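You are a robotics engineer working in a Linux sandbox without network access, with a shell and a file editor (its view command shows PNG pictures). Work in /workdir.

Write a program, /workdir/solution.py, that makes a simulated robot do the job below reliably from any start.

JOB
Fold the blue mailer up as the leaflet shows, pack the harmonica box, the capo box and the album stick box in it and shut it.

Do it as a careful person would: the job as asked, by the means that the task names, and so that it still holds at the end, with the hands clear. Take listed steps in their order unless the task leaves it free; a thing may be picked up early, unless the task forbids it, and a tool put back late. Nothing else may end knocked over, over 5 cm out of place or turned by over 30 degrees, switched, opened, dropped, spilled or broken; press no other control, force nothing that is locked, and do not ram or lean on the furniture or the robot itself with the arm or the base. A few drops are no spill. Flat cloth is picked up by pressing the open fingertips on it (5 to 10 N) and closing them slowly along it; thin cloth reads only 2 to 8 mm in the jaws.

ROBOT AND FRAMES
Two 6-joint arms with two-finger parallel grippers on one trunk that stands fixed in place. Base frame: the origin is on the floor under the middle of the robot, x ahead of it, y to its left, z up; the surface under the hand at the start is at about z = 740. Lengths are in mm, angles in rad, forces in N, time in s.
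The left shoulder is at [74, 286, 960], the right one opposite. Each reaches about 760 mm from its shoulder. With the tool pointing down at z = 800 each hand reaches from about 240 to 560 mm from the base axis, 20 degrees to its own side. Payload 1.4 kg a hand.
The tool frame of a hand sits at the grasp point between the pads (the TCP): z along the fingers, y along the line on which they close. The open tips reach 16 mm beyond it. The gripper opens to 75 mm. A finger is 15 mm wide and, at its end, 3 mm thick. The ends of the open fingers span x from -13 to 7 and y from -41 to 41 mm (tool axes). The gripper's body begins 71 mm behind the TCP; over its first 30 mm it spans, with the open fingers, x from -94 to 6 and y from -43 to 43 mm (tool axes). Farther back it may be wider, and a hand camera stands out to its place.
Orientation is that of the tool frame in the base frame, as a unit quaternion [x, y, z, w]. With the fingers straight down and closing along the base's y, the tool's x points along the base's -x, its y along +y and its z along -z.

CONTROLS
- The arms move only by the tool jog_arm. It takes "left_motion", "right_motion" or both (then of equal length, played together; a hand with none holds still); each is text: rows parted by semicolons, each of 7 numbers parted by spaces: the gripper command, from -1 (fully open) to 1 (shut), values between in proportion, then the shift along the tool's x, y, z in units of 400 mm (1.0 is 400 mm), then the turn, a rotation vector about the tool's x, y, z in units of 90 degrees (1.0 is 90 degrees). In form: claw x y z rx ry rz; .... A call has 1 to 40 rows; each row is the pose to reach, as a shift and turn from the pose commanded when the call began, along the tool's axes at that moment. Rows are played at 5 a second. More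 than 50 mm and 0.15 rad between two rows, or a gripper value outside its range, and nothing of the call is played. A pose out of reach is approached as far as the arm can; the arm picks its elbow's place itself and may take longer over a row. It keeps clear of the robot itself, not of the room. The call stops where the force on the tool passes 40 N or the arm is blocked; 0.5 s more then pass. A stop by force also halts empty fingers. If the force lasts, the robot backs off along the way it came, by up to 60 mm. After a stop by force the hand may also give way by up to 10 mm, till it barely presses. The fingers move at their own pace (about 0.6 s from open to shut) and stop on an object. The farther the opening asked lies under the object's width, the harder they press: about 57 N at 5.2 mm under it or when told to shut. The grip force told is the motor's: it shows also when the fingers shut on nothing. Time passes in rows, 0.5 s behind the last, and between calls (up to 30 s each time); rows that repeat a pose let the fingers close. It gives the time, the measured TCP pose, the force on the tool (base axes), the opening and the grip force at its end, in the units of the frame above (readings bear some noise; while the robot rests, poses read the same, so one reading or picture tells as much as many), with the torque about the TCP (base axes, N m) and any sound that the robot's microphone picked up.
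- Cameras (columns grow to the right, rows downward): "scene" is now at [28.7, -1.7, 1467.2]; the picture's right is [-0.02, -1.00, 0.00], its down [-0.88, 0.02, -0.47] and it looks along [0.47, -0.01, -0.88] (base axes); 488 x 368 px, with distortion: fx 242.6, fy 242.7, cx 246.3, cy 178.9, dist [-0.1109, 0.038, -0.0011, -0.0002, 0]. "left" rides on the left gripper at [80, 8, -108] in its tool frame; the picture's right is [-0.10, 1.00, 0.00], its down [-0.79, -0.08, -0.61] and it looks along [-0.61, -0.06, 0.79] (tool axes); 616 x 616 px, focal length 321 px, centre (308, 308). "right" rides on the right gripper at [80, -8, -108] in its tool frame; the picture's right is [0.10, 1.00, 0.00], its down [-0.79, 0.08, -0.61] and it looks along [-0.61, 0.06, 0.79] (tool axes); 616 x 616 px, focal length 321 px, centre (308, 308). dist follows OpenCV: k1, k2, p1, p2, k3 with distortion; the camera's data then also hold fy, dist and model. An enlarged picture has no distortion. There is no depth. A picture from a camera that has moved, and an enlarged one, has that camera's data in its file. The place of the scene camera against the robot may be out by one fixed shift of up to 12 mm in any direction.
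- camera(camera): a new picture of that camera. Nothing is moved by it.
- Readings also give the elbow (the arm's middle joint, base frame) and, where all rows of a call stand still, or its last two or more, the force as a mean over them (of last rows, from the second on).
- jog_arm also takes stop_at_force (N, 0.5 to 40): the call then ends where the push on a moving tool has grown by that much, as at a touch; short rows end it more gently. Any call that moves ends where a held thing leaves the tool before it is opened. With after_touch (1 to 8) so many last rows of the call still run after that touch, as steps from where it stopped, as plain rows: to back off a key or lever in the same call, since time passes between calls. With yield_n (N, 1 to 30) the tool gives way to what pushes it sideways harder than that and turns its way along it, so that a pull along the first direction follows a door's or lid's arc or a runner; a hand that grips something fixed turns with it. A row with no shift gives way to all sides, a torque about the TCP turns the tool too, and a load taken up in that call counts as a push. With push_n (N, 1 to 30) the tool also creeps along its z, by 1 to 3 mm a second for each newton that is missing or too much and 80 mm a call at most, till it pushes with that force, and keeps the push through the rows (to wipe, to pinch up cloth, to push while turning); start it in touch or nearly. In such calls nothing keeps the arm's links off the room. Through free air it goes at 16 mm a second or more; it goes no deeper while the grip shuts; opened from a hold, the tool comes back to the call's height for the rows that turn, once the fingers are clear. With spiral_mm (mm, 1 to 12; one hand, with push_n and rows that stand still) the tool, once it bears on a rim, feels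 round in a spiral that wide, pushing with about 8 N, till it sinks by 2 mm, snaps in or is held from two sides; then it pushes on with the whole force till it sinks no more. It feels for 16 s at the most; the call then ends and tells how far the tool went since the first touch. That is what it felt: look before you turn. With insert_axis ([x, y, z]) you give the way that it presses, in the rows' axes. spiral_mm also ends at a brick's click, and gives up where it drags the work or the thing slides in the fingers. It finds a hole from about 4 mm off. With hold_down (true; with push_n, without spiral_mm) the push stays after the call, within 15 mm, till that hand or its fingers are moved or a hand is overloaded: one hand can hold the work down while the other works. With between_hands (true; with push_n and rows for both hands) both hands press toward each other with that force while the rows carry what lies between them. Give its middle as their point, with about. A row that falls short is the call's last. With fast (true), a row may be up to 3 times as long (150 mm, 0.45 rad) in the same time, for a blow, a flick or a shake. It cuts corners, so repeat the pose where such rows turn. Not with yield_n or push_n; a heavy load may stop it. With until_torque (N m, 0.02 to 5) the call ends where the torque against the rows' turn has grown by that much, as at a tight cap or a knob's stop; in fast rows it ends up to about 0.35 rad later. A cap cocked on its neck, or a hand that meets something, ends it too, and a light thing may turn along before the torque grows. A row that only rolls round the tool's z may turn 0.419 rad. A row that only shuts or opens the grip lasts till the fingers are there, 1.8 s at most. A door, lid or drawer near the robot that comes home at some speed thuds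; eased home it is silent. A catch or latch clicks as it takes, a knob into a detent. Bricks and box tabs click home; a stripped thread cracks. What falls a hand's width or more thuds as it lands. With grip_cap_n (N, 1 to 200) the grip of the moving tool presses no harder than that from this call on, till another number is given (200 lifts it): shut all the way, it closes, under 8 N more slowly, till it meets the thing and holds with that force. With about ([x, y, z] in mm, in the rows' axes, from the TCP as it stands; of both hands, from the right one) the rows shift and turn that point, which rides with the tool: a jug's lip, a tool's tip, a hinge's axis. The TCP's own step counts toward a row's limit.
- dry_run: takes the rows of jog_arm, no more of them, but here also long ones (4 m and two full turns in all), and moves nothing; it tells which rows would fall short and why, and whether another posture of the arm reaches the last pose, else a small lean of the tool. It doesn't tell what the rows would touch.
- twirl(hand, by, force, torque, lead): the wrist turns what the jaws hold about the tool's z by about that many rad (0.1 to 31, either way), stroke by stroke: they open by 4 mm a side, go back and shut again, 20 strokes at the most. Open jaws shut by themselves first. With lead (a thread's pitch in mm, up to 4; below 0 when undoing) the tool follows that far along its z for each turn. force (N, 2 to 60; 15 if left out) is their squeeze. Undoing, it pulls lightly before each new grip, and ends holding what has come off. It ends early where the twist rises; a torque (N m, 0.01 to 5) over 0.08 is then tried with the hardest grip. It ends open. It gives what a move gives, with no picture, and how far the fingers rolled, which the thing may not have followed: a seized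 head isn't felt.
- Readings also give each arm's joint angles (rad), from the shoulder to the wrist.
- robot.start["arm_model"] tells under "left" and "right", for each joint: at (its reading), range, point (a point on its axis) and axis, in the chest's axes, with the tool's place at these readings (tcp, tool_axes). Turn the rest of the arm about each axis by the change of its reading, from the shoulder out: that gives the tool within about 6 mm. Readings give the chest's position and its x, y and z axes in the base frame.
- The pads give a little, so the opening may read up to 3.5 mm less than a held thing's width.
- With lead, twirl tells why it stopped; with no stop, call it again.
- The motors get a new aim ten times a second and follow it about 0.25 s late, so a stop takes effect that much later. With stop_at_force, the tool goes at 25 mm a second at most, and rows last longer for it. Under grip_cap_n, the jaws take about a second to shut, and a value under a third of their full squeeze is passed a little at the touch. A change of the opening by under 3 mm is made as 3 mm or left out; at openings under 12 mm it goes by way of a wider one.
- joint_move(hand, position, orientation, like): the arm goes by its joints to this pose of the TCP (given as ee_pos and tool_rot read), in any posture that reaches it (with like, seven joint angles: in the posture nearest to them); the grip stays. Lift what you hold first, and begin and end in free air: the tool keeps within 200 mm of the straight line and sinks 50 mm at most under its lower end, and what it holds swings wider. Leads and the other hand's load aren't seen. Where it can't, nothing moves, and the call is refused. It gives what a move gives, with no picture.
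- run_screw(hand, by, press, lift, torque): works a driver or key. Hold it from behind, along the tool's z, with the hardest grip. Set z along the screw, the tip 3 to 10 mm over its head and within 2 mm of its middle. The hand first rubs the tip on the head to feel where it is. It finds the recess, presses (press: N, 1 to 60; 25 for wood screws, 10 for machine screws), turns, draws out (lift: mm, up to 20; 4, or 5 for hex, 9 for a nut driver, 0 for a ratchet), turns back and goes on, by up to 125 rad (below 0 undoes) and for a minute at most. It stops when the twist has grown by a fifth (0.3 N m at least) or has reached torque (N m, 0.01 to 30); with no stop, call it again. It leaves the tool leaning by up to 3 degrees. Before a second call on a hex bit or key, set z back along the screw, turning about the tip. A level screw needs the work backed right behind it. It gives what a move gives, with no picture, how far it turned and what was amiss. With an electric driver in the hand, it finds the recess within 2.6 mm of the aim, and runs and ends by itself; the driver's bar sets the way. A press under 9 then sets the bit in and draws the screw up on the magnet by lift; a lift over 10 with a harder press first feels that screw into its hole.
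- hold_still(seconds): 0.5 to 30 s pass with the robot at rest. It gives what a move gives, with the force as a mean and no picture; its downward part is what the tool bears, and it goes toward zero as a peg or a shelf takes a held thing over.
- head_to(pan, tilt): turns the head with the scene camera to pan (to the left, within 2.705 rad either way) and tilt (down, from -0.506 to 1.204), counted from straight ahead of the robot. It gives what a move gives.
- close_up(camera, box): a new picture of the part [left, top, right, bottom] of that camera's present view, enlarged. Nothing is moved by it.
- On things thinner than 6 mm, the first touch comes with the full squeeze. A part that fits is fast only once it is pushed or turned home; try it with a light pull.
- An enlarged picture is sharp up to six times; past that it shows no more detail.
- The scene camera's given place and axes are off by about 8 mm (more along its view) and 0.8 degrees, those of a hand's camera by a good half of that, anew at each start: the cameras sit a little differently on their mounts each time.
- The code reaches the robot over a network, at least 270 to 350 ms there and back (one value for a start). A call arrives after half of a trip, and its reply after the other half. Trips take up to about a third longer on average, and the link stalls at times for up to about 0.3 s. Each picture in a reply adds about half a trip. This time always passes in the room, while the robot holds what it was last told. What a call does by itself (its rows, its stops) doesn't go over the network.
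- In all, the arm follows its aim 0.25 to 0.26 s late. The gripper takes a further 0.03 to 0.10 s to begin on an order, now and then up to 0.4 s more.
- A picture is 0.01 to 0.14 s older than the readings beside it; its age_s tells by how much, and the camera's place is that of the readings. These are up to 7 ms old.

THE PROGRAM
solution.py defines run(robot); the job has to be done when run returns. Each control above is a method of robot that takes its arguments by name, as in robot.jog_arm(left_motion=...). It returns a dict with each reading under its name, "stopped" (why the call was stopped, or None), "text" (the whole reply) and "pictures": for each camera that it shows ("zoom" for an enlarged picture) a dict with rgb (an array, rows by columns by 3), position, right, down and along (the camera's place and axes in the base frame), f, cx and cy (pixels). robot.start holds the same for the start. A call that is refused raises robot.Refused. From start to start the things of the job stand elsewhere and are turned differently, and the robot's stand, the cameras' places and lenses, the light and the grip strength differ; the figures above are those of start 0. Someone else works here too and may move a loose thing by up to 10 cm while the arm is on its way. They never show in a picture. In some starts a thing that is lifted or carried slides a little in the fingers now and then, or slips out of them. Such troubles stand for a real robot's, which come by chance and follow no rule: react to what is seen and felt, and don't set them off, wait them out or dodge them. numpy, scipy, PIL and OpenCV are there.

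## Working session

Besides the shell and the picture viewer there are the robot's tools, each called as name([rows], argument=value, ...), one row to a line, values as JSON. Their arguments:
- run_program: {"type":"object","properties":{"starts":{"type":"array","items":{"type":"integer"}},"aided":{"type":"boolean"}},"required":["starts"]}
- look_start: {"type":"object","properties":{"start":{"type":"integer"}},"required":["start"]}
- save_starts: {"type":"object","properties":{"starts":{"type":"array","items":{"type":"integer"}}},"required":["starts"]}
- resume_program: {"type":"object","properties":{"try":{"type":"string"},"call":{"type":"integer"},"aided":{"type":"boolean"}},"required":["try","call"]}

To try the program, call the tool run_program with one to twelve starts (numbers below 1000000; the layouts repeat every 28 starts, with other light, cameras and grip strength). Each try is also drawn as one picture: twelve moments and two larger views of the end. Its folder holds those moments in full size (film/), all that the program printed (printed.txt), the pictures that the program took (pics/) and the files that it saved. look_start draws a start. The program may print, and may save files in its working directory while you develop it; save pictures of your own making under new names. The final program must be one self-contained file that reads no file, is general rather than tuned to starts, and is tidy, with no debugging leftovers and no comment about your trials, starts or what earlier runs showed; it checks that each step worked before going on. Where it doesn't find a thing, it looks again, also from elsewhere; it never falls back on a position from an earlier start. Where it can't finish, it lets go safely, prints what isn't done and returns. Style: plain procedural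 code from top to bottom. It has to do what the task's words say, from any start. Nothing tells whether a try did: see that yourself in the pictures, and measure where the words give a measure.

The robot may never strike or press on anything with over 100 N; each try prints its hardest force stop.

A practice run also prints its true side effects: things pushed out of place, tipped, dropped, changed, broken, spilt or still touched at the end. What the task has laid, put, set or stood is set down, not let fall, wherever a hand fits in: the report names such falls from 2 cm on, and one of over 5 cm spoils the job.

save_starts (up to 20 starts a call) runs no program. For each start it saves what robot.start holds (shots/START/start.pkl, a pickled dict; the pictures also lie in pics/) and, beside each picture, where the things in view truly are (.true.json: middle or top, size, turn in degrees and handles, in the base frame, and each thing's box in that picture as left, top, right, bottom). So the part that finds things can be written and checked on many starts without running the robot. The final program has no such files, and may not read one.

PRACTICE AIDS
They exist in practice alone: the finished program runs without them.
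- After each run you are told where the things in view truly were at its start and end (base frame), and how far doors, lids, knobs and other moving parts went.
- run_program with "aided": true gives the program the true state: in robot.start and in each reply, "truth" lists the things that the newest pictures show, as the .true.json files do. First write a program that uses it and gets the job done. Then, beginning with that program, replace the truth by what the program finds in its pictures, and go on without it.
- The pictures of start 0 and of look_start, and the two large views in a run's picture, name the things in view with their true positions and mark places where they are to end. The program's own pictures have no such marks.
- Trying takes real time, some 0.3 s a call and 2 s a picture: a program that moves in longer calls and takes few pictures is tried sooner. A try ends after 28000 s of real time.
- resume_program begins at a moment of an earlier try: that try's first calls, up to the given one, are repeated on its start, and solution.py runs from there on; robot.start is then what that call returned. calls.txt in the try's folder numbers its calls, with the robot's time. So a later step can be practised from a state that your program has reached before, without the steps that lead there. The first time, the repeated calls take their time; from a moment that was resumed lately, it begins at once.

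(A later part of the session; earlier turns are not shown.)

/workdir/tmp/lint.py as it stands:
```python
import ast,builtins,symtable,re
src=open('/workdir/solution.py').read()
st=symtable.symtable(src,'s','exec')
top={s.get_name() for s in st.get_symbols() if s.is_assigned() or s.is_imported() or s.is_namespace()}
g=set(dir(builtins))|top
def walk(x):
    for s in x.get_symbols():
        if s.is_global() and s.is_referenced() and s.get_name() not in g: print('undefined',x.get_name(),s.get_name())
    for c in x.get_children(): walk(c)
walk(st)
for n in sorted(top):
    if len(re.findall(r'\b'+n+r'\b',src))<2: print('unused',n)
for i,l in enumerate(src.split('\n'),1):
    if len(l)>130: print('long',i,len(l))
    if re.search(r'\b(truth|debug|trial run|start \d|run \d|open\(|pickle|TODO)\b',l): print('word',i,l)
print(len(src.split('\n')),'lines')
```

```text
truly, at the end (base frame, mm): blue mailer middle [393.0, 275.0, 741.0], turned -84.0 degrees; harmonica box middle [428.0, 286.0, 751.0], turned 97.0 degrees; capo box middle [374.0, 313.0, 751.0], turned 96.0 degrees; album stick box middle [387.0, 235.0, 751.0], turned 97.0 degrees; blue mailer left wall top middle [382.0, 375.0, 815.0], turned to 89.8 degrees (shut 90.0, open 0.0); blue mailer left front ear middle [350.0, 371.0, 777.0], turned to 89.5 degrees (shut 90.0, open 0.0); blue mailer left outer wall middle [382.0, 378.0, 778.0], turned to 89.6 degrees (shut 90.0, open 0.0); blue mailer left lid wing middle [385.0, 366.0, 785.0], turned to 91.8 degrees (shut 90.0, open 0.0); blue mailer left inner wall middle [383.0, 371.0, 779.0], turned to 89.6 degrees (shut 90.0, open 0.0); purple mini plug middle [442.0, 557.0, 754.0], turned 90.0 degrees; red mini plug middle [442.0, 589.0, 754.0], turned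 90.0 degrees; blue mailer lid middle [394.0, 275.0, 812.0], turned to 91.3 degrees (shut 90.0, open 0.0); green mini plug middle [442.0, 621.0, 754.0], turned 90.0 degrees; order board middle [300.0, -296.0, 744.0], turned 61.0 degrees; blue mailer front wall middle [334.0, 269.0, 778.0], turned to 89.3 degrees (shut 90.0, open 0.0); blue mailer tuck flap middle [337.0, 269.0, 777.0], turned to 88.4 degrees (shut 90.0, open 0.0)
truly, parts that move: blue mailer right outer wall turns from 90 (shut) to 0 (open) degrees: -0 at the start, -0.1 to 90.4 on the way, 89.6 at the end; blue mailer right front ear turns from 90 (shut) to 0 (open) degrees: -0 at the start, -7.2 to 150.6 on the way, 89.5 at the end; blue mailer right wall top turns from 90 (shut) to 0 (open) degrees: 0 at the start, -2.1 to 90.2 on the way, 89.5 at the end; blue mailer front wall turns from 90 (shut) to 0 (open) degrees: 0 at the start, 0 to 138.5 on the way, 89.3 at the end; blue mailer right back ear turns from 90 (shut) to 0 (open) degrees: 0 at the start, -24.8 to 147 on the way, 89.5 at the end; blue mailer right inner wall turns from 90 (shut) to 0 (open) degrees: 0 at the start, 0 to 137.4 on the way, 89.9 at the end; blue mailer back wall turns from 90 (shut) to 0 (open) degrees: -0 at the start, -0 to 146.7 on the way, 91 at the end; blue mailer left front ear turns from 90 (shut) to 0 (open) degrees: -0 at the start, -7.2 to 150.1 on the way, 89.5 at the end
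The mailer is folded, packed and shut.

start 210: the program ran to its end; ended at 1932 s after 866 calls; force stops 1, the hardest at 40 N; side effects: none; picture: runs/080_start210/film.png
truly, at the start (base frame, mm): blue mailer middle [299.0, 196.0, 741.0], turned -73.0 degrees; harmonica box middle [314.0, -205.0, 756.0], turned -18.0 degrees; blue mailer inside top [303.0, 197.0, 743.0], turned -73.0 degrees; capo box middle [291.0, -274.0, 756.0], turned -18.0 degrees; album stick box middle [269.0, -342.0, 756.0], turned -18.0 degrees; blue mailer right outer wall middle [341.0, 62.0, 741.0], turned to -0.0 degrees (shut 90.0, open 0.0); blue mailer right front ear middle [247.0, 47.0, 741.0], turned to -0.0 degrees (shut 90.0, open 0.0); blue mailer right wall top middle [353.0, 24.0, 741.0], turned to 0.0 degrees (shut 90.0, open 0.0); blue mailer right back ear middle [426.0, 104.0, 741.0], turned to 0.0 degrees (shut 90.0, open 0.0); blue mailer front wall middle [208.0, 167.0, 741.0], turned to 0.0 degrees (shut 90.0, open 0.0); order board middle [291.0, -274.0, 744.0], turned -18.0 degrees; blue mailer back wall middle [390.0, 225.0, 741.0], turned to -0.0 degrees (shut 90.0, open 0.0); blue mailer right inner wall middle [364.0, -13.0, 741.0], turned to 0.0 degrees (shut 90.0, open 0.0); blue mailer right lid wing middle [515.0, 139.0, 741.0], turned to 0.0 degrees (shut 90.0, open 0.0); blue mailer lid middle [480.0, 253.0, 741.0], turned to -0.0 degrees (shut 90.0, open 0.0); blue mailer left outer wall middle [257.0, 330.0, 741.0], turned to -0.0 degrees (shut 90.0, open 0.0)
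truly, at the end (base frame, mm): blue mailer middle [392.0, 293.0, 741.0], turned -84.0 degrees; blue mailer inside top [396.0, 293.0, 743.0], turned -84.0 degrees; blue mailer left wall top middle [382.0, 393.0, 815.0], turned to 90.1 degrees (shut 90.0, open 0.0); blue mailer left front ear middle [350.0, 389.0, 777.0], turned to 89.5 degrees (shut 90.0, open 0.0); blue mailer left outer wall middle [382.0, 396.0, 778.0], turned to 89.6 degrees (shut 90.0, open 0.0); blue mailer left lid wing middle [385.0, 384.0, 785.0], turned to 91.0 degrees (shut 90.0, open 0.0); blue mailer left inner wall middle [383.0, 389.0, 779.0], turned to 89.3 degrees (shut 90.0, open 0.0); blue mailer left back ear middle [414.0, 396.0, 776.0], turned to 89.5 degrees (shut 90.0, open 0.0); blue mailer lid middle [393.0, 293.0, 812.0], turned to 91.2 degrees (shut 90.0, open 0.0); blue mailer front wall middle [333.0, 287.0, 778.0], turned to 89.3 degrees (shut 90.0, open 0.0); blue mailer tuck flap middle [336.0, 287.0, 777.0], turned to 88.4 degrees (shut 90.0, open 0.0); order board middle [291.0, -274.0, 744.0], turned -18.0 degrees; purple mini plug middle [442.0, 657.0, 754.0], turned 90.0 degrees; blue mailer back wall middle [450.0, 299.0, 778.0], turned to 91.0 degrees (shut 90.0, open 0.0); red mini plug middle [442.0, 689.0, 754.0], turned 90.0 degrees; blue mailer right wall top middle [402.0, 193.0, 815.0], turned to 89.2 degrees (shut 90.0, open 0.0)
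truly, parts that move: blue mailer right outer wall turns from 90 (shut) to 0 (open) degrees: -0 at the start, -0 to 90.4 on the way, 89.6 at the end; blue mailer right front ear turns from 90 (shut) to 0 (open) degrees: -0 at the start, -3.7 to 149.5 on the way, 89.5 at the end; blue mailer right wall top turns from 90 (shut) to 0 (open) degrees: 0 at the start, -2.6 to 90.9 on the way, 89.2 at the end; blue mailer right back ear turns from 90 (shut) to 0 (open) degrees: 0 at the start, -24.1 to 147.6 on the way, 89.5 at the end; blue mailer front wall turns from 90 (shut) to 0 (open) degrees: 0 at the start, 0 to 136.5 on the way, 89.3 at the end; blue mailer back wall turns from 90 (shut) to 0 (open) degrees: -0 at the start, -0.1 to 146.5 on the way, 91 at the end; blue mailer right inner wall turns from 90 (shut) to 0 (open) degrees: 0 at the start, 0 to 139.1 on the way, 90.2 at the end; blue mailer right lid wing turns from 90 (shut) to 0 (open) degrees: 0 at the start, 0 to 159.4 on the way, 94.2 at the end
The mailer is folded, packed and shut.

start 211: the program ran to its end; ended at 2258 s after 1007 calls; force stops 1, the hardest at 40 N; side effects: none; picture: runs/080_start211/film.png
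truly, at the start (base frame, mm): blue mailer middle [299.0, 204.0, 741.0], turned -80.0 degrees; harmonica box middle [284.0, -252.0, 756.0], turned 90.0 degrees; blue mailer inside top [303.0, 204.0, 743.0], turned -80.0 degrees; capo box middle [356.0, -251.0, 756.0], turned 90.0 degrees; album stick box middle [428.0, -251.0, 756.0], turned 90.0 degrees; blue mailer right outer wall middle [325.0, 66.0, 741.0], turned to -0.0 degrees (shut 90.0, open 0.0); blue mailer right wall top middle [332.0, 27.0, 741.0], turned to 0.0 degrees (shut 90.0, open 0.0); blue mailer right front ear middle [229.0, 62.0, 741.0], turned to -0.0 degrees (shut 90.0, open 0.0); blue mailer right back ear middle [415.0, 96.0, 741.0], turned to 0.0 degrees (shut 90.0, open 0.0); blue mailer right inner wall middle [339.0, -12.0, 741.0], turned to 0.0 degrees (shut 90.0, open 0.0); blue mailer front wall middle [206.0, 186.0, 741.0], turned to 0.0 degrees (shut 90.0, open 0.0); blue mailer back wall middle [393.0, 221.0, 741.0], turned to -0.0 degrees (shut 90.0, open 0.0); blue mailer right lid wing middle [507.0, 120.0, 741.0], turned to 0.0 degrees (shut 90.0, open 0.0); order board middle [356.0, -251.0, 744.0], turned 90.0 degrees; blue mailer lid middle [486.0, 238.0, 741.0], turned to -0.0 degrees (shut 90.0, open 0.0); blue mailer left outer wall middle [274.0, 341.0, 741.0], turned to -0.0 degrees (shut 90.0, open 0.0)
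truly, at the end (base frame, mm): blue mailer middle [357.0, 262.0, 741.0], turned -79.0 degrees; blue mailer inside top [361.0, 263.0, 743.0], turned -79.0 degrees; blue mailer left wall top middle [338.0, 360.0, 815.0], turned to 89.8 degrees (shut 90.0, open 0.0); blue mailer left outer wall middle [337.0, 363.0, 778.0], turned to 89.6 degrees (shut 90.0, open 0.0); blue mailer left front ear middle [305.0, 354.0, 777.0], turned to 89.5 degrees (shut 90.0, open 0.0); blue mailer left lid wing middle [341.0, 351.0, 785.0], turned to 93.2 degrees (shut 90.0, open 0.0); blue mailer left inner wall middle [339.0, 356.0, 779.0], turned to 89.7 degrees (shut 90.0, open 0.0); blue mailer left back ear middle [369.0, 366.0, 776.0], turned to 89.5 degrees (shut 90.0, open 0.0); blue mailer lid middle [357.0, 262.0, 812.0], turned to 91.3 degrees (shut 90.0, open 0.0); purple mini plug middle [442.0, 657.0, 754.0], turned 90.0 degrees; blue mailer front wall middle [299.0, 250.0, 778.0], turned to 89.3 degrees (shut 90.0, open 0.0); blue mailer tuck flap middle [302.0, 251.0, 777.0], turned to 88.4 degrees (shut 90.0, open 0.0); red mini plug middle [442.0, 689.0, 754.0], turned 90.0 degrees; blue mailer back wall middle [414.0, 273.0, 778.0], turned to 91.0 degrees (shut 90.0, open 0.0); order board middle [356.0, -251.0, 744.0], turned 90.0 degrees; green mini plug middle [442.0, 721.0, 754.0], turned 90.0 degrees
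truly, parts that move: blue mailer right outer wall turns from 90 (shut) to 0 (open) degrees: -0 at the start, -0 to 90.4 on the way, 89.6 at the end; blue mailer right wall top turns from 90 (shut) to 0 (open) degrees: 0 at the start, -2 to 90 on the way, 89 at the end; blue mailer right front ear turns from 90 (shut) to 0 (open) degrees: -0 at the start, -2.4 to 149.8 on the way, 89.5 at the end; blue mailer right back ear turns from 90 (shut) to 0 (open) degrees: 0 at the start, -24.7 to 142.2 on the way, 89.5 at the end; blue mailer right inner wall turns from 90 (shut) to 0 (open) degrees: 0 at the start, 0 to 135.1 on the way, 90.4 at the end; blue mailer front wall turns from 90 (shut) to 0 (open) degrees: 0 at the start, 0 to 135.7 on the way, 89.3 at the end; blue mailer back wall turns from 90 (shut) to 0 (open) degrees: -0 at the start, -0.3 to 146.7 on the way, 91 at the end; blue mailer right lid wing turns from 90 (shut) to 0 (open) degrees: 0 at the start, 0 to 156.7 on the way, 93.1 at the end
The mailer is folded, packed and shut.

start 213: the program ran to its end; ended at 2169 s after 942 calls; force stops 0; side effects: none; picture: runs/080_start213/film.png
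truly, at the start (base frame, mm): blue mailer middle [415.0, 83.0, 741.0], turned -72.0 degrees; harmonica box middle [359.0, -437.0, 756.0], turned 162.0 degrees; blue mailer inside top [418.0, 84.0, 743.0], turned -72.0 degrees; capo box middle [381.0, -369.0, 756.0], turned 162.0 degrees; album stick box middle [404.0, -300.0, 756.0], turned 162.0 degrees; blue mailer front wall middle [324.0, 54.0, 741.0], turned to 0.0 degrees (shut 90.0, open 0.0); blue mailer right front ear middle [363.0, -66.0, 741.0], turned to -0.0 degrees (shut 90.0, open 0.0); blue mailer left front ear middle [287.0, 175.0, 741.0], turned to -0.0 degrees (shut 90.0, open 0.0); order board middle [381.0, -369.0, 744.0], turned 162.0 degrees; blue mailer right outer wall middle [457.0, -51.0, 741.0], turned to -0.0 degrees (shut 90.0, open 0.0); blue mailer left outer wall middle [372.0, 216.0, 741.0], turned to -0.0 degrees (shut 90.0, open 0.0); blue mailer right wall top middle [469.0, -89.0, 741.0], turned to 0.0 degrees (shut 90.0, open 0.0); blue mailer left wall top middle [360.0, 254.0, 741.0], turned to 0.0 degrees (shut 90.0, open 0.0); blue mailer back wall middle [506.0, 112.0, 741.0], turned to -0.0 degrees (shut 90.0, open 0.0); blue mailer right inner wall middle [481.0, -126.0, 741.0], turned to 0.0 degrees (shut 90.0, open 0.0); blue mailer left inner wall middle [348.0, 292.0, 741.0], turned to 0.0 degrees (shut 90.0, open 0.0)
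truly, at the end (base frame, mm): blue mailer middle [399.0, 286.0, 741.0], turned -83.0 degrees; harmonica box middle [432.0, 286.0, 751.0], turned -84.0 degrees; capo box middle [375.0, 324.0, 751.0], turned -82.0 degrees; album stick box middle [389.0, 243.0, 751.0], turned -82.0 degrees; blue mailer left wall top middle [387.0, 385.0, 815.0], turned to 90.2 degrees (shut 90.0, open 0.0); blue mailer left outer wall middle [387.0, 389.0, 778.0], turned to 89.6 degrees (shut 90.0, open 0.0); blue mailer left lid wing middle [390.0, 377.0, 785.0], turned to 92.0 degrees (shut 90.0, open 0.0); blue mailer left inner wall middle [388.0, 382.0, 779.0], turned to 89.2 degrees (shut 90.0, open 0.0); order board middle [381.0, -369.0, 744.0], turned 162.0 degrees; blue mailer lid middle [400.0, 286.0, 812.0], turned to 91.3 degrees (shut 90.0, open 0.0); blue mailer front wall middle [340.0, 279.0, 778.0], turned to 89.3 degrees (shut 90.0, open 0.0); blue mailer tuck flap middle [343.0, 279.0, 777.0], turned to 88.3 degrees (shut 90.0, open 0.0); blue mailer back wall middle [457.0, 293.0, 778.0], turned to 91.0 degrees (shut 90.0, open 0.0); purple mini plug middle [542.0, 557.0, 754.0], turned 90.0 degrees; red mini plug middle [542.0, 589.0, 754.0], turned 90.0 degrees; green mini plug middle [542.0, 621.0, 754.0], turned 90.0 degrees
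truly, parts that move: blue mailer front wall turns from 90 (shut) to 0 (open) degrees: 0 at the start, 0 to 138.4 on the way, 89.3 at the end; blue mailer right front ear turns from 90 (shut) to 0 (open) degrees: -0 at the start, -6.9 to 148.4 on the way, 89.5 at the end; blue mailer left front ear turns from 90 (shut) to 0 (open) degrees: -0 at the start, -6.9 to 149.2 on the way, 89.5 at the end; blue mailer right outer wall turns from 90 (shut) to 0 (open) degrees: -0 at the start, -0.1 to 90.4 on the way, 89.6 at the end; blue mailer left outer wall turns from 90 (shut) to 0 (open) degrees: -0 at the start, -0.4 to 90.4 on the way, 89.6 at the end; blue mailer right wall top turns from 90 (shut) to 0 (open) degrees: 0 at the start, -1.9 to 91.6 on the way, 90.9 at the end; blue mailer left wall top turns from 90 (shut) to 0 (open) degrees: 0 at the start, -1.6 to 91.2 on the way, 90.2 at the end; blue mailer back wall turns from 90 (shut) to 0 (open) degrees: -0 at the start, -0.8 to 147.5 on the way, 91 at the end
The mailer is folded, packed and shut.

start 214: the program ran to its end; ended at 1768 s after 782 calls; force stops 0; side effects: none; picture: runs/080_start214/film.png
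truly, at the start (base frame, mm): blue mailer middle [405.0, 141.0, 741.0], turned -97.0 degrees; harmonica box middle [396.0, -276.0, 756.0], turned 136.0 degrees; blue mailer inside top [409.0, 140.0, 743.0], turned -97.0 degrees; capo box middle [446.0, -224.0, 756.0], turned 136.0 degrees; album stick box middle [495.0, -172.0, 756.0], turned 136.0 degrees; blue mailer right front ear middle [296.0, 27.0, 741.0], turned to -0.0 degrees (shut 90.0, open 0.0); blue mailer front wall middle [310.0, 152.0, 741.0], turned to 0.0 degrees (shut 90.0, open 0.0); order board middle [446.0, -224.0, 744.0], turned 136.0 degrees; blue mailer right outer wall middle [388.0, 2.0, 741.0], turned to -0.0 degrees (shut 90.0, open 0.0); blue mailer right inner wall middle [379.0, -77.0, 741.0], turned to 0.0 degrees (shut 90.0, open 0.0); blue mailer right wall top middle [383.0, -38.0, 741.0], turned to 0.0 degrees (shut 90.0, open 0.0); blue mailer right back ear middle [483.0, 4.0, 741.0], turned to 0.0 degrees (shut 90.0, open 0.0); blue mailer back wall middle [500.0, 129.0, 741.0], turned to -0.0 degrees (shut 90.0, open 0.0); blue mailer left front ear middle [326.0, 277.0, 741.0], turned to -0.0 degrees (shut 90.0, open 0.0); blue mailer left outer wall middle [422.0, 280.0, 741.0], turned to -0.0 degrees (shut 90.0, open 0.0); blue mailer left back ear middle [513.0, 255.0, 741.0], turned to 0.0 degrees (shut 90.0, open 0.0)
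truly, at the end (base frame, mm): blue mailer middle [405.0, 276.0, 741.0], turned -85.0 degrees; harmonica box middle [441.0, 278.0, 751.0], turned -85.0 degrees; capo box middle [388.0, 316.0, 751.0], turned -84.0 degrees; album stick box middle [396.0, 232.0, 751.0], turned -84.0 degrees; blue mailer left wall top middle [396.0, 376.0, 815.0], turned to 90.0 degrees (shut 90.0, open 0.0); blue mailer left front ear middle [363.0, 373.0, 777.0], turned to 89.5 degrees (shut 90.0, open 0.0); blue mailer left outer wall middle [396.0, 379.0, 778.0], turned to 89.6 degrees (shut 90.0, open 0.0); blue mailer left lid wing middle [398.0, 367.0, 785.0], turned to 93.2 degrees (shut 90.0, open 0.0); blue mailer left inner wall middle [396.0, 372.0, 779.0], turned to 89.5 degrees (shut 90.0, open 0.0); blue mailer lid middle [405.0, 276.0, 812.0], turned to 91.3 degrees (shut 90.0, open 0.0); blue mailer front wall middle [346.0, 271.0, 778.0], turned to 89.3 degrees (shut 90.0, open 0.0); blue mailer tuck flap middle [349.0, 271.0, 777.0], turned to 88.4 degrees (shut 90.0, open 0.0); blue mailer back wall middle [463.0, 282.0, 778.0], turned to 91.0 degrees (shut 90.0, open 0.0); blue mailer right wall top middle [414.0, 176.0, 815.0], turned to 89.6 degrees (shut 90.0, open 0.0); blue mailer right lid wing middle [415.0, 186.0, 785.0], turned to 93.6 degrees (shut 90.0, open 0.0); blue mailer right front ear middle [381.0, 174.0, 777.0], turned to 89.5 degrees (shut 90.0, open 0.0)
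truly, parts that move: blue mailer right front ear turns from 90 (shut) to 0 (open) degrees: -0 at the start, -0.4 to 150.7 on the way, 89.5 at the end; blue mailer front wall turns from 90 (shut) to 0 (open) degrees: 0 at the start, 0 to 134.3 on the way, 89.3 at the end; blue mailer right outer wall turns from 90 (shut) to 0 (open) degrees: -0 at the start, -0.4 to 90.4 on the way, 89.6 at the end; blue mailer right inner wall turns from 90 (shut) to 0 (open) degrees: 0 at the start, 0 to 137 on the way, 89.8 at the end; blue mailer right wall top turns from 90 (shut) to 0 (open) degrees: 0 at the start, -2.7 to 90.3 on the way, 89.6 at the end; blue mailer right back ear turns from 90 (shut) to 0 (open) degrees: 0 at the start, -27.3 to 145.5 on the way, 89.5 at the end; blue mailer back wall turns from 90 (shut) to 0 (open) degrees: -0 at the start, -0.1 to 147.5 on the way, 91 at the end; blue mailer left front ear turns from 90 (shut) to 0 (open) degrees: -0 at the start, -0.4 to 150.5 on the way, 89.5 at the end
The mailer is folded, packed and shut.

start 216: the program ran to its end; ended at 2512 s after 1101 calls; force stops 0; side effects: none; picture: runs/080_start216/film.png
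truly, at the start (base frame, mm): blue mailer middle [351.0, 141.0, 741.0], turned -114.0 degrees; harmonica box middle [405.0, -187.0, 756.0], turned -40.0 degrees; blue mailer inside top [354.0, 140.0, 743.0], turned -114.0 degrees; capo box middle [358.0, -242.0, 756.0], turned -40.0 degrees; album stick box middle [312.0, -298.0, 756.0], turned -40.0 degrees; blue mailer right outer wall middle [295.0, 13.0, 741.0], turned to -0.0 degrees (shut 90.0, open 0.0); blue mailer right front ear middle [214.0, 63.0, 741.0], turned to -0.0 degrees (shut 90.0, open 0.0); blue mailer right wall top middle [279.0, -23.0, 741.0], turned to 0.0 degrees (shut 90.0, open 0.0); blue mailer right inner wall middle [263.0, -59.0, 741.0], turned to 0.0 degrees (shut 90.0, open 0.0); blue mailer front wall middle [264.0, 180.0, 741.0], turned to 0.0 degrees (shut 90.0, open 0.0); blue mailer right back ear middle [386.0, -12.0, 741.0], turned to 0.0 degrees (shut 90.0, open 0.0); blue mailer back wall middle [438.0, 103.0, 741.0], turned to -0.0 degrees (shut 90.0, open 0.0); order board middle [358.0, -242.0, 744.0], turned -40.0 degrees; blue mailer right lid wing middle [476.0, -44.0, 741.0], turned to 0.0 degrees (shut 90.0, open 0.0); blue mailer left front ear middle [315.0, 295.0, 741.0], turned to -0.0 degrees (shut 90.0, open 0.0); blue mailer left outer wall middle [407.0, 270.0, 741.0], turned to -0.0 degrees (shut 90.0, open 0.0)
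truly, at the end (base frame, mm): blue mailer middle [434.0, 261.0, 741.0], turned -88.0 degrees; harmonica box middle [472.0, 265.0, 751.0], turned 92.0 degrees; capo box middle [420.0, 298.0, 751.0], turned 92.0 degrees; album stick box middle [425.0, 218.0, 751.0], turned 93.0 degrees; blue mailer left wall top middle [431.0, 361.0, 815.0], turned to 89.1 degrees (shut 90.0, open 0.0); blue mailer left front ear middle [398.0, 360.0, 777.0], turned to 89.5 degrees (shut 90.0, open 0.0); blue mailer left outer wall middle [430.0, 365.0, 778.0], turned to 89.6 degrees (shut 90.0, open 0.0); blue mailer left lid wing middle [432.0, 352.0, 785.0], turned to 92.9 degrees (shut 90.0, open 0.0); blue mailer left inner wall middle [431.0, 358.0, 779.0], turned to 90.3 degrees (shut 90.0, open 0.0); blue mailer front wall middle [375.0, 259.0, 778.0], turned to 89.3 degrees (shut 90.0, open 0.0); blue mailer lid middle [435.0, 261.0, 812.0], turned to 91.3 degrees (shut 90.0, open 0.0); blue mailer tuck flap middle [378.0, 259.0, 777.0], turned to 88.4 degrees (shut 90.0, open 0.0); purple mini plug middle [492.0, 657.0, 754.0], turned 90.0 degrees; order board middle [367.0, -247.0, 744.0], turned -45.0 degrees; blue mailer back wall middle [493.0, 264.0, 778.0], turned to 91.0 degrees (shut 90.0, open 0.0); red mini plug middle [492.0, 689.0, 754.0], turned 90.0 degrees
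truly, parts that move: blue mailer right outer wall turns from 90 (shut) to 0 (open) degrees: -0 at the start, -0.1 to 90.4 on the way, 89.6 at the end; blue mailer right front ear turns from 90 (shut) to 0 (open) degrees: -0 at the start, -6.4 to 147.9 on the way, 89.5 at the end; blue mailer right wall top turns from 90 (shut) to 0 (open) degrees: 0 at the start, -2.5 to 90.4 on the way, 89.7 at the end; blue mailer right inner wall turns from 90 (shut) to 0 (open) degrees: 0 at the start, 0 to 135.9 on the way, 89.7 at the end; blue mailer front wall turns from 90 (shut) to 0 (open) degrees: 0 at the start, -0.1 to 138.1 on the way, 89.3 at the end; blue mailer right back ear turns from 90 (shut) to 0 (open) degrees: 0 at the start, -23.6 to 146.2 on the way, 89.5 at the end; blue mailer back wall turns from 90 (shut) to 0 (open) degrees: -0 at the start, -0.7 to 146.3 on the way, 91 at the end; blue mailer right lid wing turns from 90 (shut) to 0 (open) degrees: 0 at the start, -3.1 to 157.1 on the way, 93.4 at the end
The mailer is folded, packed and shut.

start 217: the program ran to its end; ended at 1926 s after 854 calls; force stops 0; side effects: none; picture: runs/080_start217/film.png
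truly, at the start (base frame, mm): blue mailer middle [354.0, 102.0, 741.0], turned -101.0 degrees; harmonica box middle [300.0, -235.0, 756.0], turned 81.0 degrees; blue mailer inside top [358.0, 101.0, 743.0], turned -101.0 degrees; capo box middle [371.0, -247.0, 756.0], turned 81.0 degrees; album stick box middle [442.0, -258.0, 756.0], turned 81.0 degrees; order board middle [371.0, -247.0, 744.0], turned 81.0 degrees; blue mailer front wall middle [261.0, 120.0, 741.0], turned to 0.0 degrees (shut 90.0, open 0.0); blue mailer right inner wall middle [311.0, -113.0, 741.0], turned to 0.0 degrees (shut 90.0, open 0.0); blue mailer right front ear middle [237.0, -4.0, 741.0], turned to -0.0 degrees (shut 90.0, open 0.0); blue mailer right outer wall middle [327.0, -36.0, 741.0], turned to -0.0 degrees (shut 90.0, open 0.0); blue mailer right wall top middle [319.0, -75.0, 741.0], turned to 0.0 degrees (shut 90.0, open 0.0); blue mailer left front ear middle [287.0, 244.0, 741.0], turned to -0.0 degrees (shut 90.0, open 0.0); blue mailer back wall middle [448.0, 83.0, 741.0], turned to -0.0 degrees (shut 90.0, open 0.0); blue mailer right back ear middle [422.0, -41.0, 741.0], turned to 0.0 degrees (shut 90.0, open 0.0); blue mailer left outer wall middle [382.0, 239.0, 741.0], turned to -0.0 degrees (shut 90.0, open 0.0); blue mailer right lid wing middle [517.0, -53.0, 741.0], turned to 0.0 degrees (shut 90.0, open 0.0)
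truly, at the end (base frame, mm): blue mailer middle [423.0, 263.0, 741.0], turned -88.0 degrees; harmonica box middle [459.0, 266.0, 751.0], turned 91.0 degrees; capo box middle [408.0, 303.0, 751.0], turned -88.0 degrees; album stick box middle [414.0, 221.0, 751.0], turned -89.0 degrees; blue mailer left wall top middle [420.0, 363.0, 815.0], turned to 90.2 degrees (shut 90.0, open 0.0); blue mailer left front ear middle [387.0, 362.0, 777.0], turned to 89.5 degrees (shut 90.0, open 0.0); blue mailer left outer wall middle [420.0, 366.0, 778.0], turned to 89.6 degrees (shut 90.0, open 0.0); blue mailer left lid wing middle [421.0, 353.0, 785.0], turned to 93.0 degrees (shut 90.0, open 0.0); blue mailer left inner wall middle [420.0, 359.0, 779.0], turned to 89.3 degrees (shut 90.0, open 0.0); blue mailer lid middle [423.0, 263.0, 812.0], turned to 91.3 degrees (shut 90.0, open 0.0); blue mailer front wall middle [363.0, 261.0, 778.0], turned to 89.3 degrees (shut 90.0, open 0.0); blue mailer tuck flap middle [366.0, 261.0, 777.0], turned to 88.4 degrees (shut 90.0, open 0.0); purple mini plug middle [492.0, 657.0, 754.0], turned 90.0 degrees; blue mailer back wall middle [481.0, 264.0, 778.0], turned to 91.0 degrees (shut 90.0, open 0.0); order board middle [371.0, -246.0, 744.0], turned 81.0 degrees; red mini plug middle [492.0, 689.0, 754.0], turned 90.0 degrees
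truly, parts that move: blue mailer front wall turns from 90 (shut) to 0 (open) degrees: 0 at the start, 0 to 138 on the way, 89.3 at the end; blue mailer right inner wall turns from 90 (shut) to 0 (open) degrees: 0 at the start, 0 to 134.7 on the way, 90.7 at the end; blue mailer right front ear turns from 90 (shut) to 0 (open) degrees: -0 at the start, -6.1 to 153.1 on the way, 89.5 at the end; blue mailer right outer wall turns from 90 (shut) to 0 (open) degrees: -0 at the start, -0 to 90.4 on the way, 89.6 at the end; blue mailer right wall top turns from 90 (shut) to 0 (open) degrees: 0 at the start, -1.9 to 89.7 on the way, 88.7 at the end; blue mailer left front ear turns from 90 (shut) to 0 (open) degrees: -0 at the start, -6.1 to 149.6 on the way, 89.5 at the end; blue mailer back wall turns from 90 (shut) to 0 (open) degrees: -0 at the start, -0.7 to 146.5 on the way, 91 at the end; blue mailer right back ear turns from 90 (shut) to 0 (open) degrees: 0 at the start, -24.2 to 140.2 on the way, 89.5 at the end
The mailer is folded, packed and shut.
```

```bash
cd /workdir; cmp solution.py old/final080.py && echo same; ls runs/080_start210 runs/080_start210/film; ls runs/080_start210/pics | grep png | tail -32 | tr '\n' ' '; echo; ls runs/080_start211/pics | grep png | tail -36 | tr '\n' ' '; echo; for d in runs/080_*; do echo "$d: $(awk '{print $4}' $d/calls.txt | sort | uniq -c | tr '\n' ' ') | right pics $(ls $d/pics | grep -c 'right.png')"; done; grep -il 'thud\|left the tool' runs/080_*/*.txt; cat mont.py
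```

```text
same
runs/080_start210:
calls.txt
film
film.png
pics
printed.txt
solution.py

runs/080_start210/film:
00_0s.png
01_50s.png
02_121s.png
03_180s.png
04_295s.png
05_458s.png
06_710s.png
07_927s.png
08_1149s.png
09_1345s.png
10_1654s.png
11_1932s.png
678_zoom.png 690_zoom.png 697_zoom.png 703_zoom.png 708_right.png 712_right.png 721_zoom.png 723_zoom.png 724_right.png 740_zoom.png 741_zoom.png 742_zoom.png 745_right.png 748_right.png 759_zoom.png 761_zoom.png 762_right.png 772_zoom.png 773_zoom.png 774_zoom.png 786_zoom.png 793_zoom.png 816_zoom.png 821_zoom.png 832_zoom.png 839_zoom.png 863_zoom.png 870_zoom.png 875_zoom.png 896_zoom.png 925_zoom.png 928_right.png 
799_zoom.png 801_right.png 803_right.png 813_zoom.png 815_zoom.png 816_right.png 828_zoom.png 829_zoom.png 830_zoom.png 831_zoom.png 832_zoom.png 845_zoom.png 849_zoom.png 855_zoom.png 857_right.png 861_right.png 869_zoom.png 871_zoom.png 872_right.png 887_zoom.png 888_zoom.png 889_zoom.png 891_right.png 895_right.png 905_zoom.png 907_zoom.png 908_right.png 918_zoom.png 919_zoom.png 920_zoom.png 934_zoom.png 940_zoom.png 961_zoom.png 966_zoom.png 977_zoom.png 984_zoom.png 
runs/080_start196:      31 camera      69 close_up      16 hold_still     750 jog_arm       2 joint_move  | right pics 21
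runs/080_start197:      31 camera      69 close_up      16 hold_still     757 jog_arm       2 joint_move  | right pics 21
runs/080_start198:      31 camera      71 close_up      17 hold_still     759 jog_arm       2 joint_move  | right pics 21
runs/080_start202:      31 camera      70 close_up      16 hold_still     725 jog_arm       2 joint_move  | right pics 21
runs/080_start204:      33 camera      77 close_up      16 hold_still     755 jog_arm       2 joint_move  | right pics 23
runs/080_start208:      31 camera      70 close_up      16 hold_still     738 jog_arm       3 joint_move  | right pics 21
runs/080_start210:      31 camera      69 close_up      16 hold_still     748 jog_arm       2 joint_move  | right pics 21
runs/080_start211:      33 camera      86 close_up      17 hold_still     869 jog_arm       2 joint_move  | right pics 23
runs/080_start213:      31 camera      72 close_up      17 hold_still     820 jog_arm       2 joint_move  | right pics 21
runs/080_start214:      31 camera      66 close_up      16 hold_still     667 jog_arm       2 joint_move  | right pics 21
runs/080_start216:      31 camera      86 close_up      16 hold_still     929 jog_arm      39 joint_move  | right pics 21
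runs/080_start217:      31 camera      70 close_up      16 hold_still     735 jog_arm       2 joint_move  | right pics 21
import sys,glob,numpy as np,cv2,os
# usage: mont.py run cols [scale] nums...
run=sys.argv[1]
run=sorted(glob.glob('runs/*'))[-1] if run=='last' else sorted(glob.glob(f'runs/{run}*'),key=len)[0]
cols=int(sys.argv[2]); sc=float(sys.argv[3])
fs=sorted(glob.glob(run+'/pics/*.png'))
sel=sys.argv[4:]
if sel:
    out=[]
    for s in sel:
        a,b=(s.split('-')+[s])[:2] if '-' in s else (s,s)
        out+=[f for f in fs if int(a)<=int(os.path.basename(f).split('_')[0])<=int(b)]
    fs=out
else: fs=[f for f in fs if not os.path.basename(f).startswith('000')]
L=[]
for f in fs:
    im=cv2.imread(f); 
    im=(255*(im/255.)**0.7).astype(np.uint8)
    k=sc*488/im.shape[1]; im=cv2.resize(im,None,fx=k,fy=k,interpolation=cv2.INTER_AREA if k<1 else cv2.INTER_CUBIC)
    cv2.putText(im,os.path.basename(f)[:-4],(3,14),0,0.5,(0,255,255),1); L.append(im)
rows=[]
for i in range(0,len(L),cols):
    r=L[i:i+cols]; H=max(x.shape[0] for x in r); Wd=L[0].shape[1]
    r=[cv2.copyMakeBorder(x[:,:Wd],0,H-x.shape[0],0,max(0,Wd-x.shape[1]),0) for x in r]+[np.zeros((H,Wd,3),np.uint8)]*(cols-len(r))
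    rows.append(np.hstack(r))
cv2.imwrite('tmp/m.png',np.vstack(rows)); print(run,len(L))
```

View /workdir/runs/080_start216/film.png

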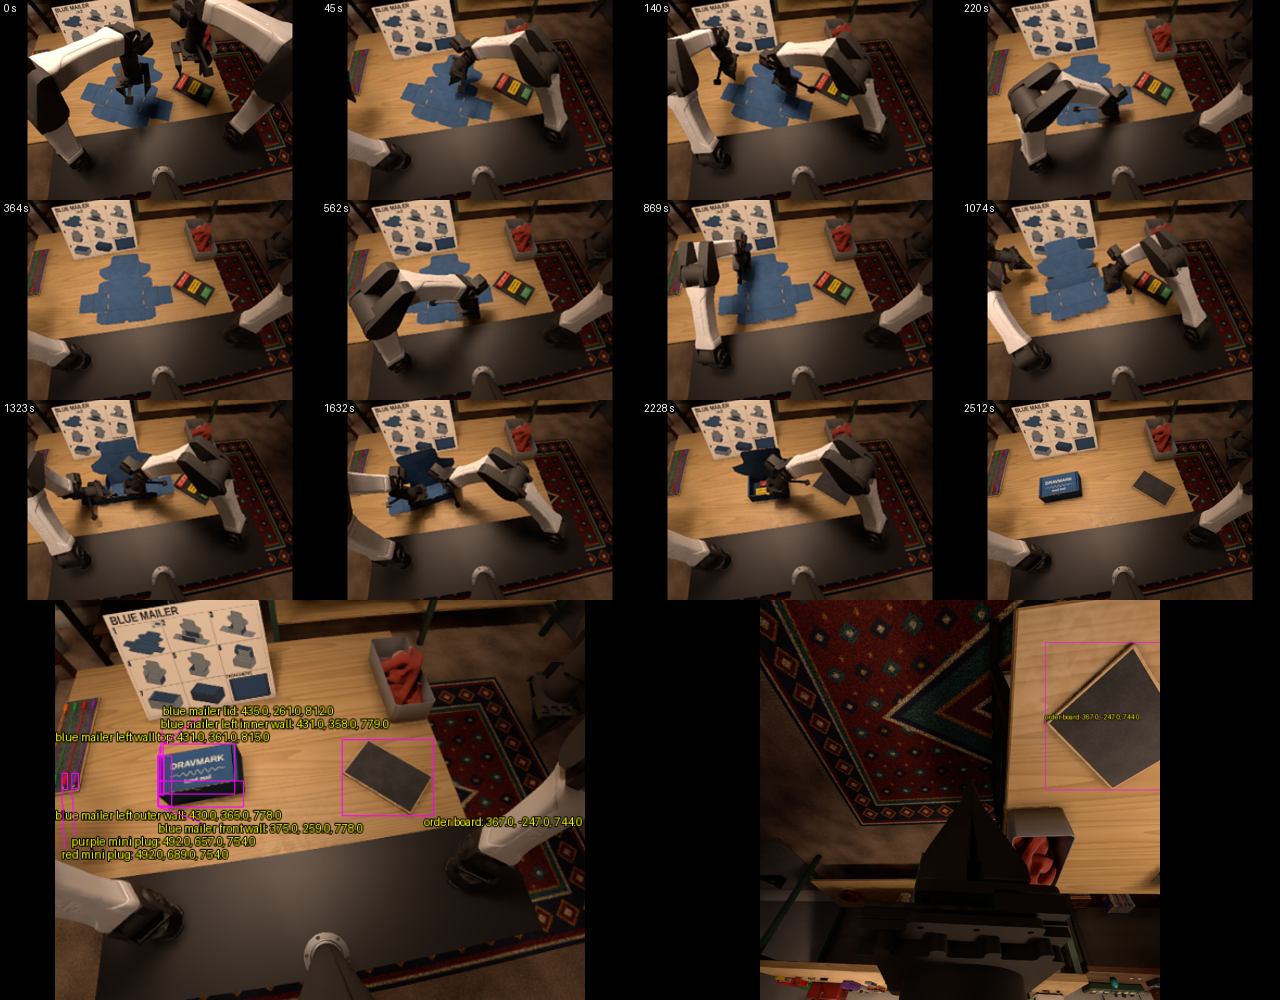

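```bash
cd /workdir && python3 - <<'E'
import glob,os,cv2,numpy as np
rows=[]
def load(f,tag):
    im=cv2.imread(f); im=(255*(im/255.)**0.7).astype(np.uint8)
    k=min(300/im.shape[1],250/im.shape[0]); im=cv2.resize(im,None,fx=k,fy=k,interpolation=cv2.INTER_AREA)
    im=cv2.copyMakeBorder(im,0,250-im.shape[0],0,300-im.shape[1],0); cv2.putText(im,tag,(3,14),0,0.5,(0,255,255),1); return im
for s,nums in ((210,(773,786,816,863,925)),(211,(813,816,829,831,855)),(211,(888,919,934,984,None))):
    r=[]
    for n in nums:
        f=glob.glob(f'runs/080_start{s}/pics/{n}_*.png')[0] if n else sorted(glob.glob(f'runs/080_start{s}/film/*'))[-1]
        r.append(load(f,f'{s} {os.path.basename(f)[:-4]}'))
    rows.append(np.hstack(r))
cv2.imwrite('tmp/m.png',np.vstack(rows))
E
for s in 204 211; do ls runs/080_start$s/pics | grep png | awk -F_ '$1>600' | sort -n | sed 's/.png//' | tr '\n' ' '; echo; done
```

```text
613_zoom 614_zoom 619_zoom 620_zoom 621_zoom 624_right 628_right 638_zoom 640_zoom 641_right 656_zoom 657_zoom 658_zoom 659_zoom 660_zoom 672_zoom 679_zoom 685_zoom 687_right 693_right 705_zoom 706_zoom 707_zoom 708_zoom 709_zoom 722_zoom 727_zoom 734_zoom 736_right 740_right 750_zoom 752_zoom 753_right 767_zoom 768_zoom 769_zoom 771_right 774_right 783_zoom 785_zoom 786_right 798_zoom 799_zoom 800_zoom 815_zoom 823_zoom 843_zoom 848_zoom 860_zoom 864_zoom 886_zoom 891_zoom 896_zoom 918_zoom 944_zoom 947_right 
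612_zoom 618_zoom 674_zoom 689_zoom 693_zoom 703_zoom 714_zoom 769_zoom 770_zoom 775_zoom 776_zoom 777_zoom 779_right 783_right 795_zoom 796_zoom 797_zoom 798_zoom 799_zoom 801_right 803_right 813_zoom 815_zoom 816_right 828_zoom 829_zoom 830_zoom 831_zoom 832_zoom 845_zoom 849_zoom 855_zoom 857_right 861_right 869_zoom 871_zoom 872_right 887_zoom 888_zoom 889_zoom 891_right 895_right 905_zoom 907_zoom 908_right 918_zoom 919_zoom 920_zoom 934_zoom 940_zoom 961_zoom 966_zoom 977_zoom 984_zoom 1008_zoom 1015_zoom 1020_zoom 1042_zoom 1070_zoom 1073_right 
```

View /workdir/tmp/m.png

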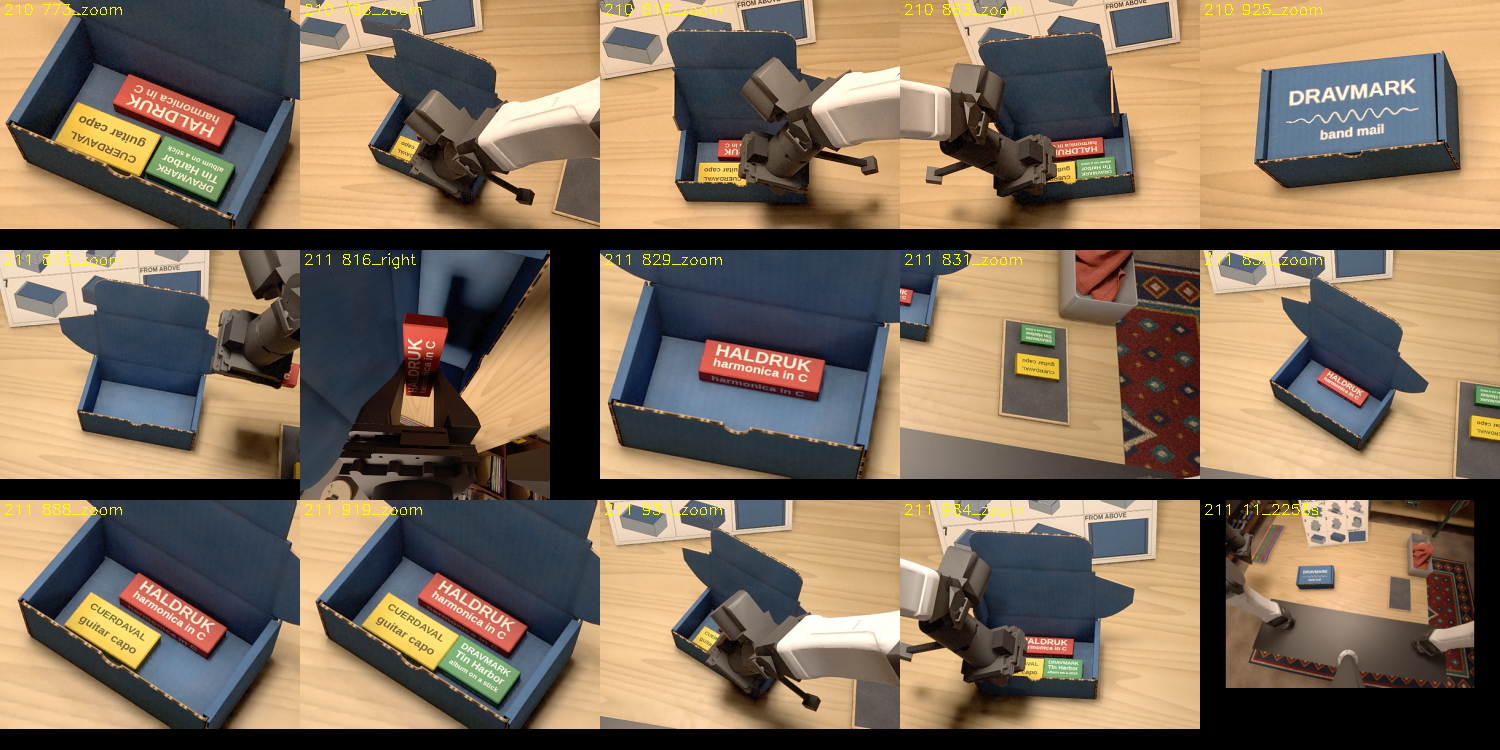

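```bash
cd /workdir && python3 - <<'E'
import glob,os,cv2,numpy as np
rows=[]
def load(f,tag):
    im=cv2.imread(f); im=(255*(im/255.)**0.7).astype(np.uint8)
    k=min(300/im.shape[1],270/im.shape[0]); im=cv2.resize(im,None,fx=k,fy=k,interpolation=cv2.INTER_AREA)
    im=cv2.copyMakeBorder(im,0,270-im.shape[0],0,300-im.shape[1],0); cv2.putText(im,tag,(3,14),0,0.5,(0,255,255),1); return im
for s,nums in ((204,(659,693,705,708,740)),(211,(777,783,795,797,803))):
    rows.append(np.hstack([load(glob.glob(f'runs/080_start{s}/pics/{n}_*.png')[0],f'{s} {n}') for n in nums]))
cv2.imwrite('tmp/m.png',np.vstack(rows))
E
python3 tmp/lint.py; cmp solution.py runs/080_start217/solution.py && echo "solution.py = tested file"; cat runs/080_start*/printed.txt | sort | uniq -c
```

```text
2305 lines
solution.py = tested file
     12 The mailer is folded, packed and shut.
```

View /workdir/tmp/m.png

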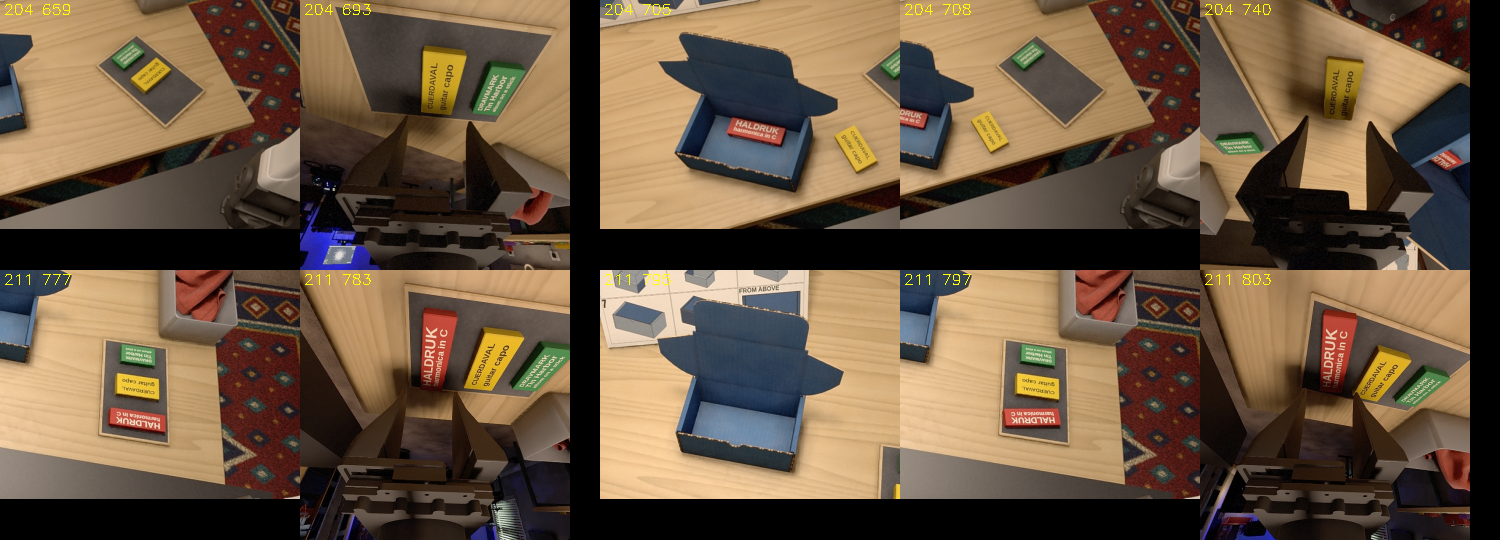

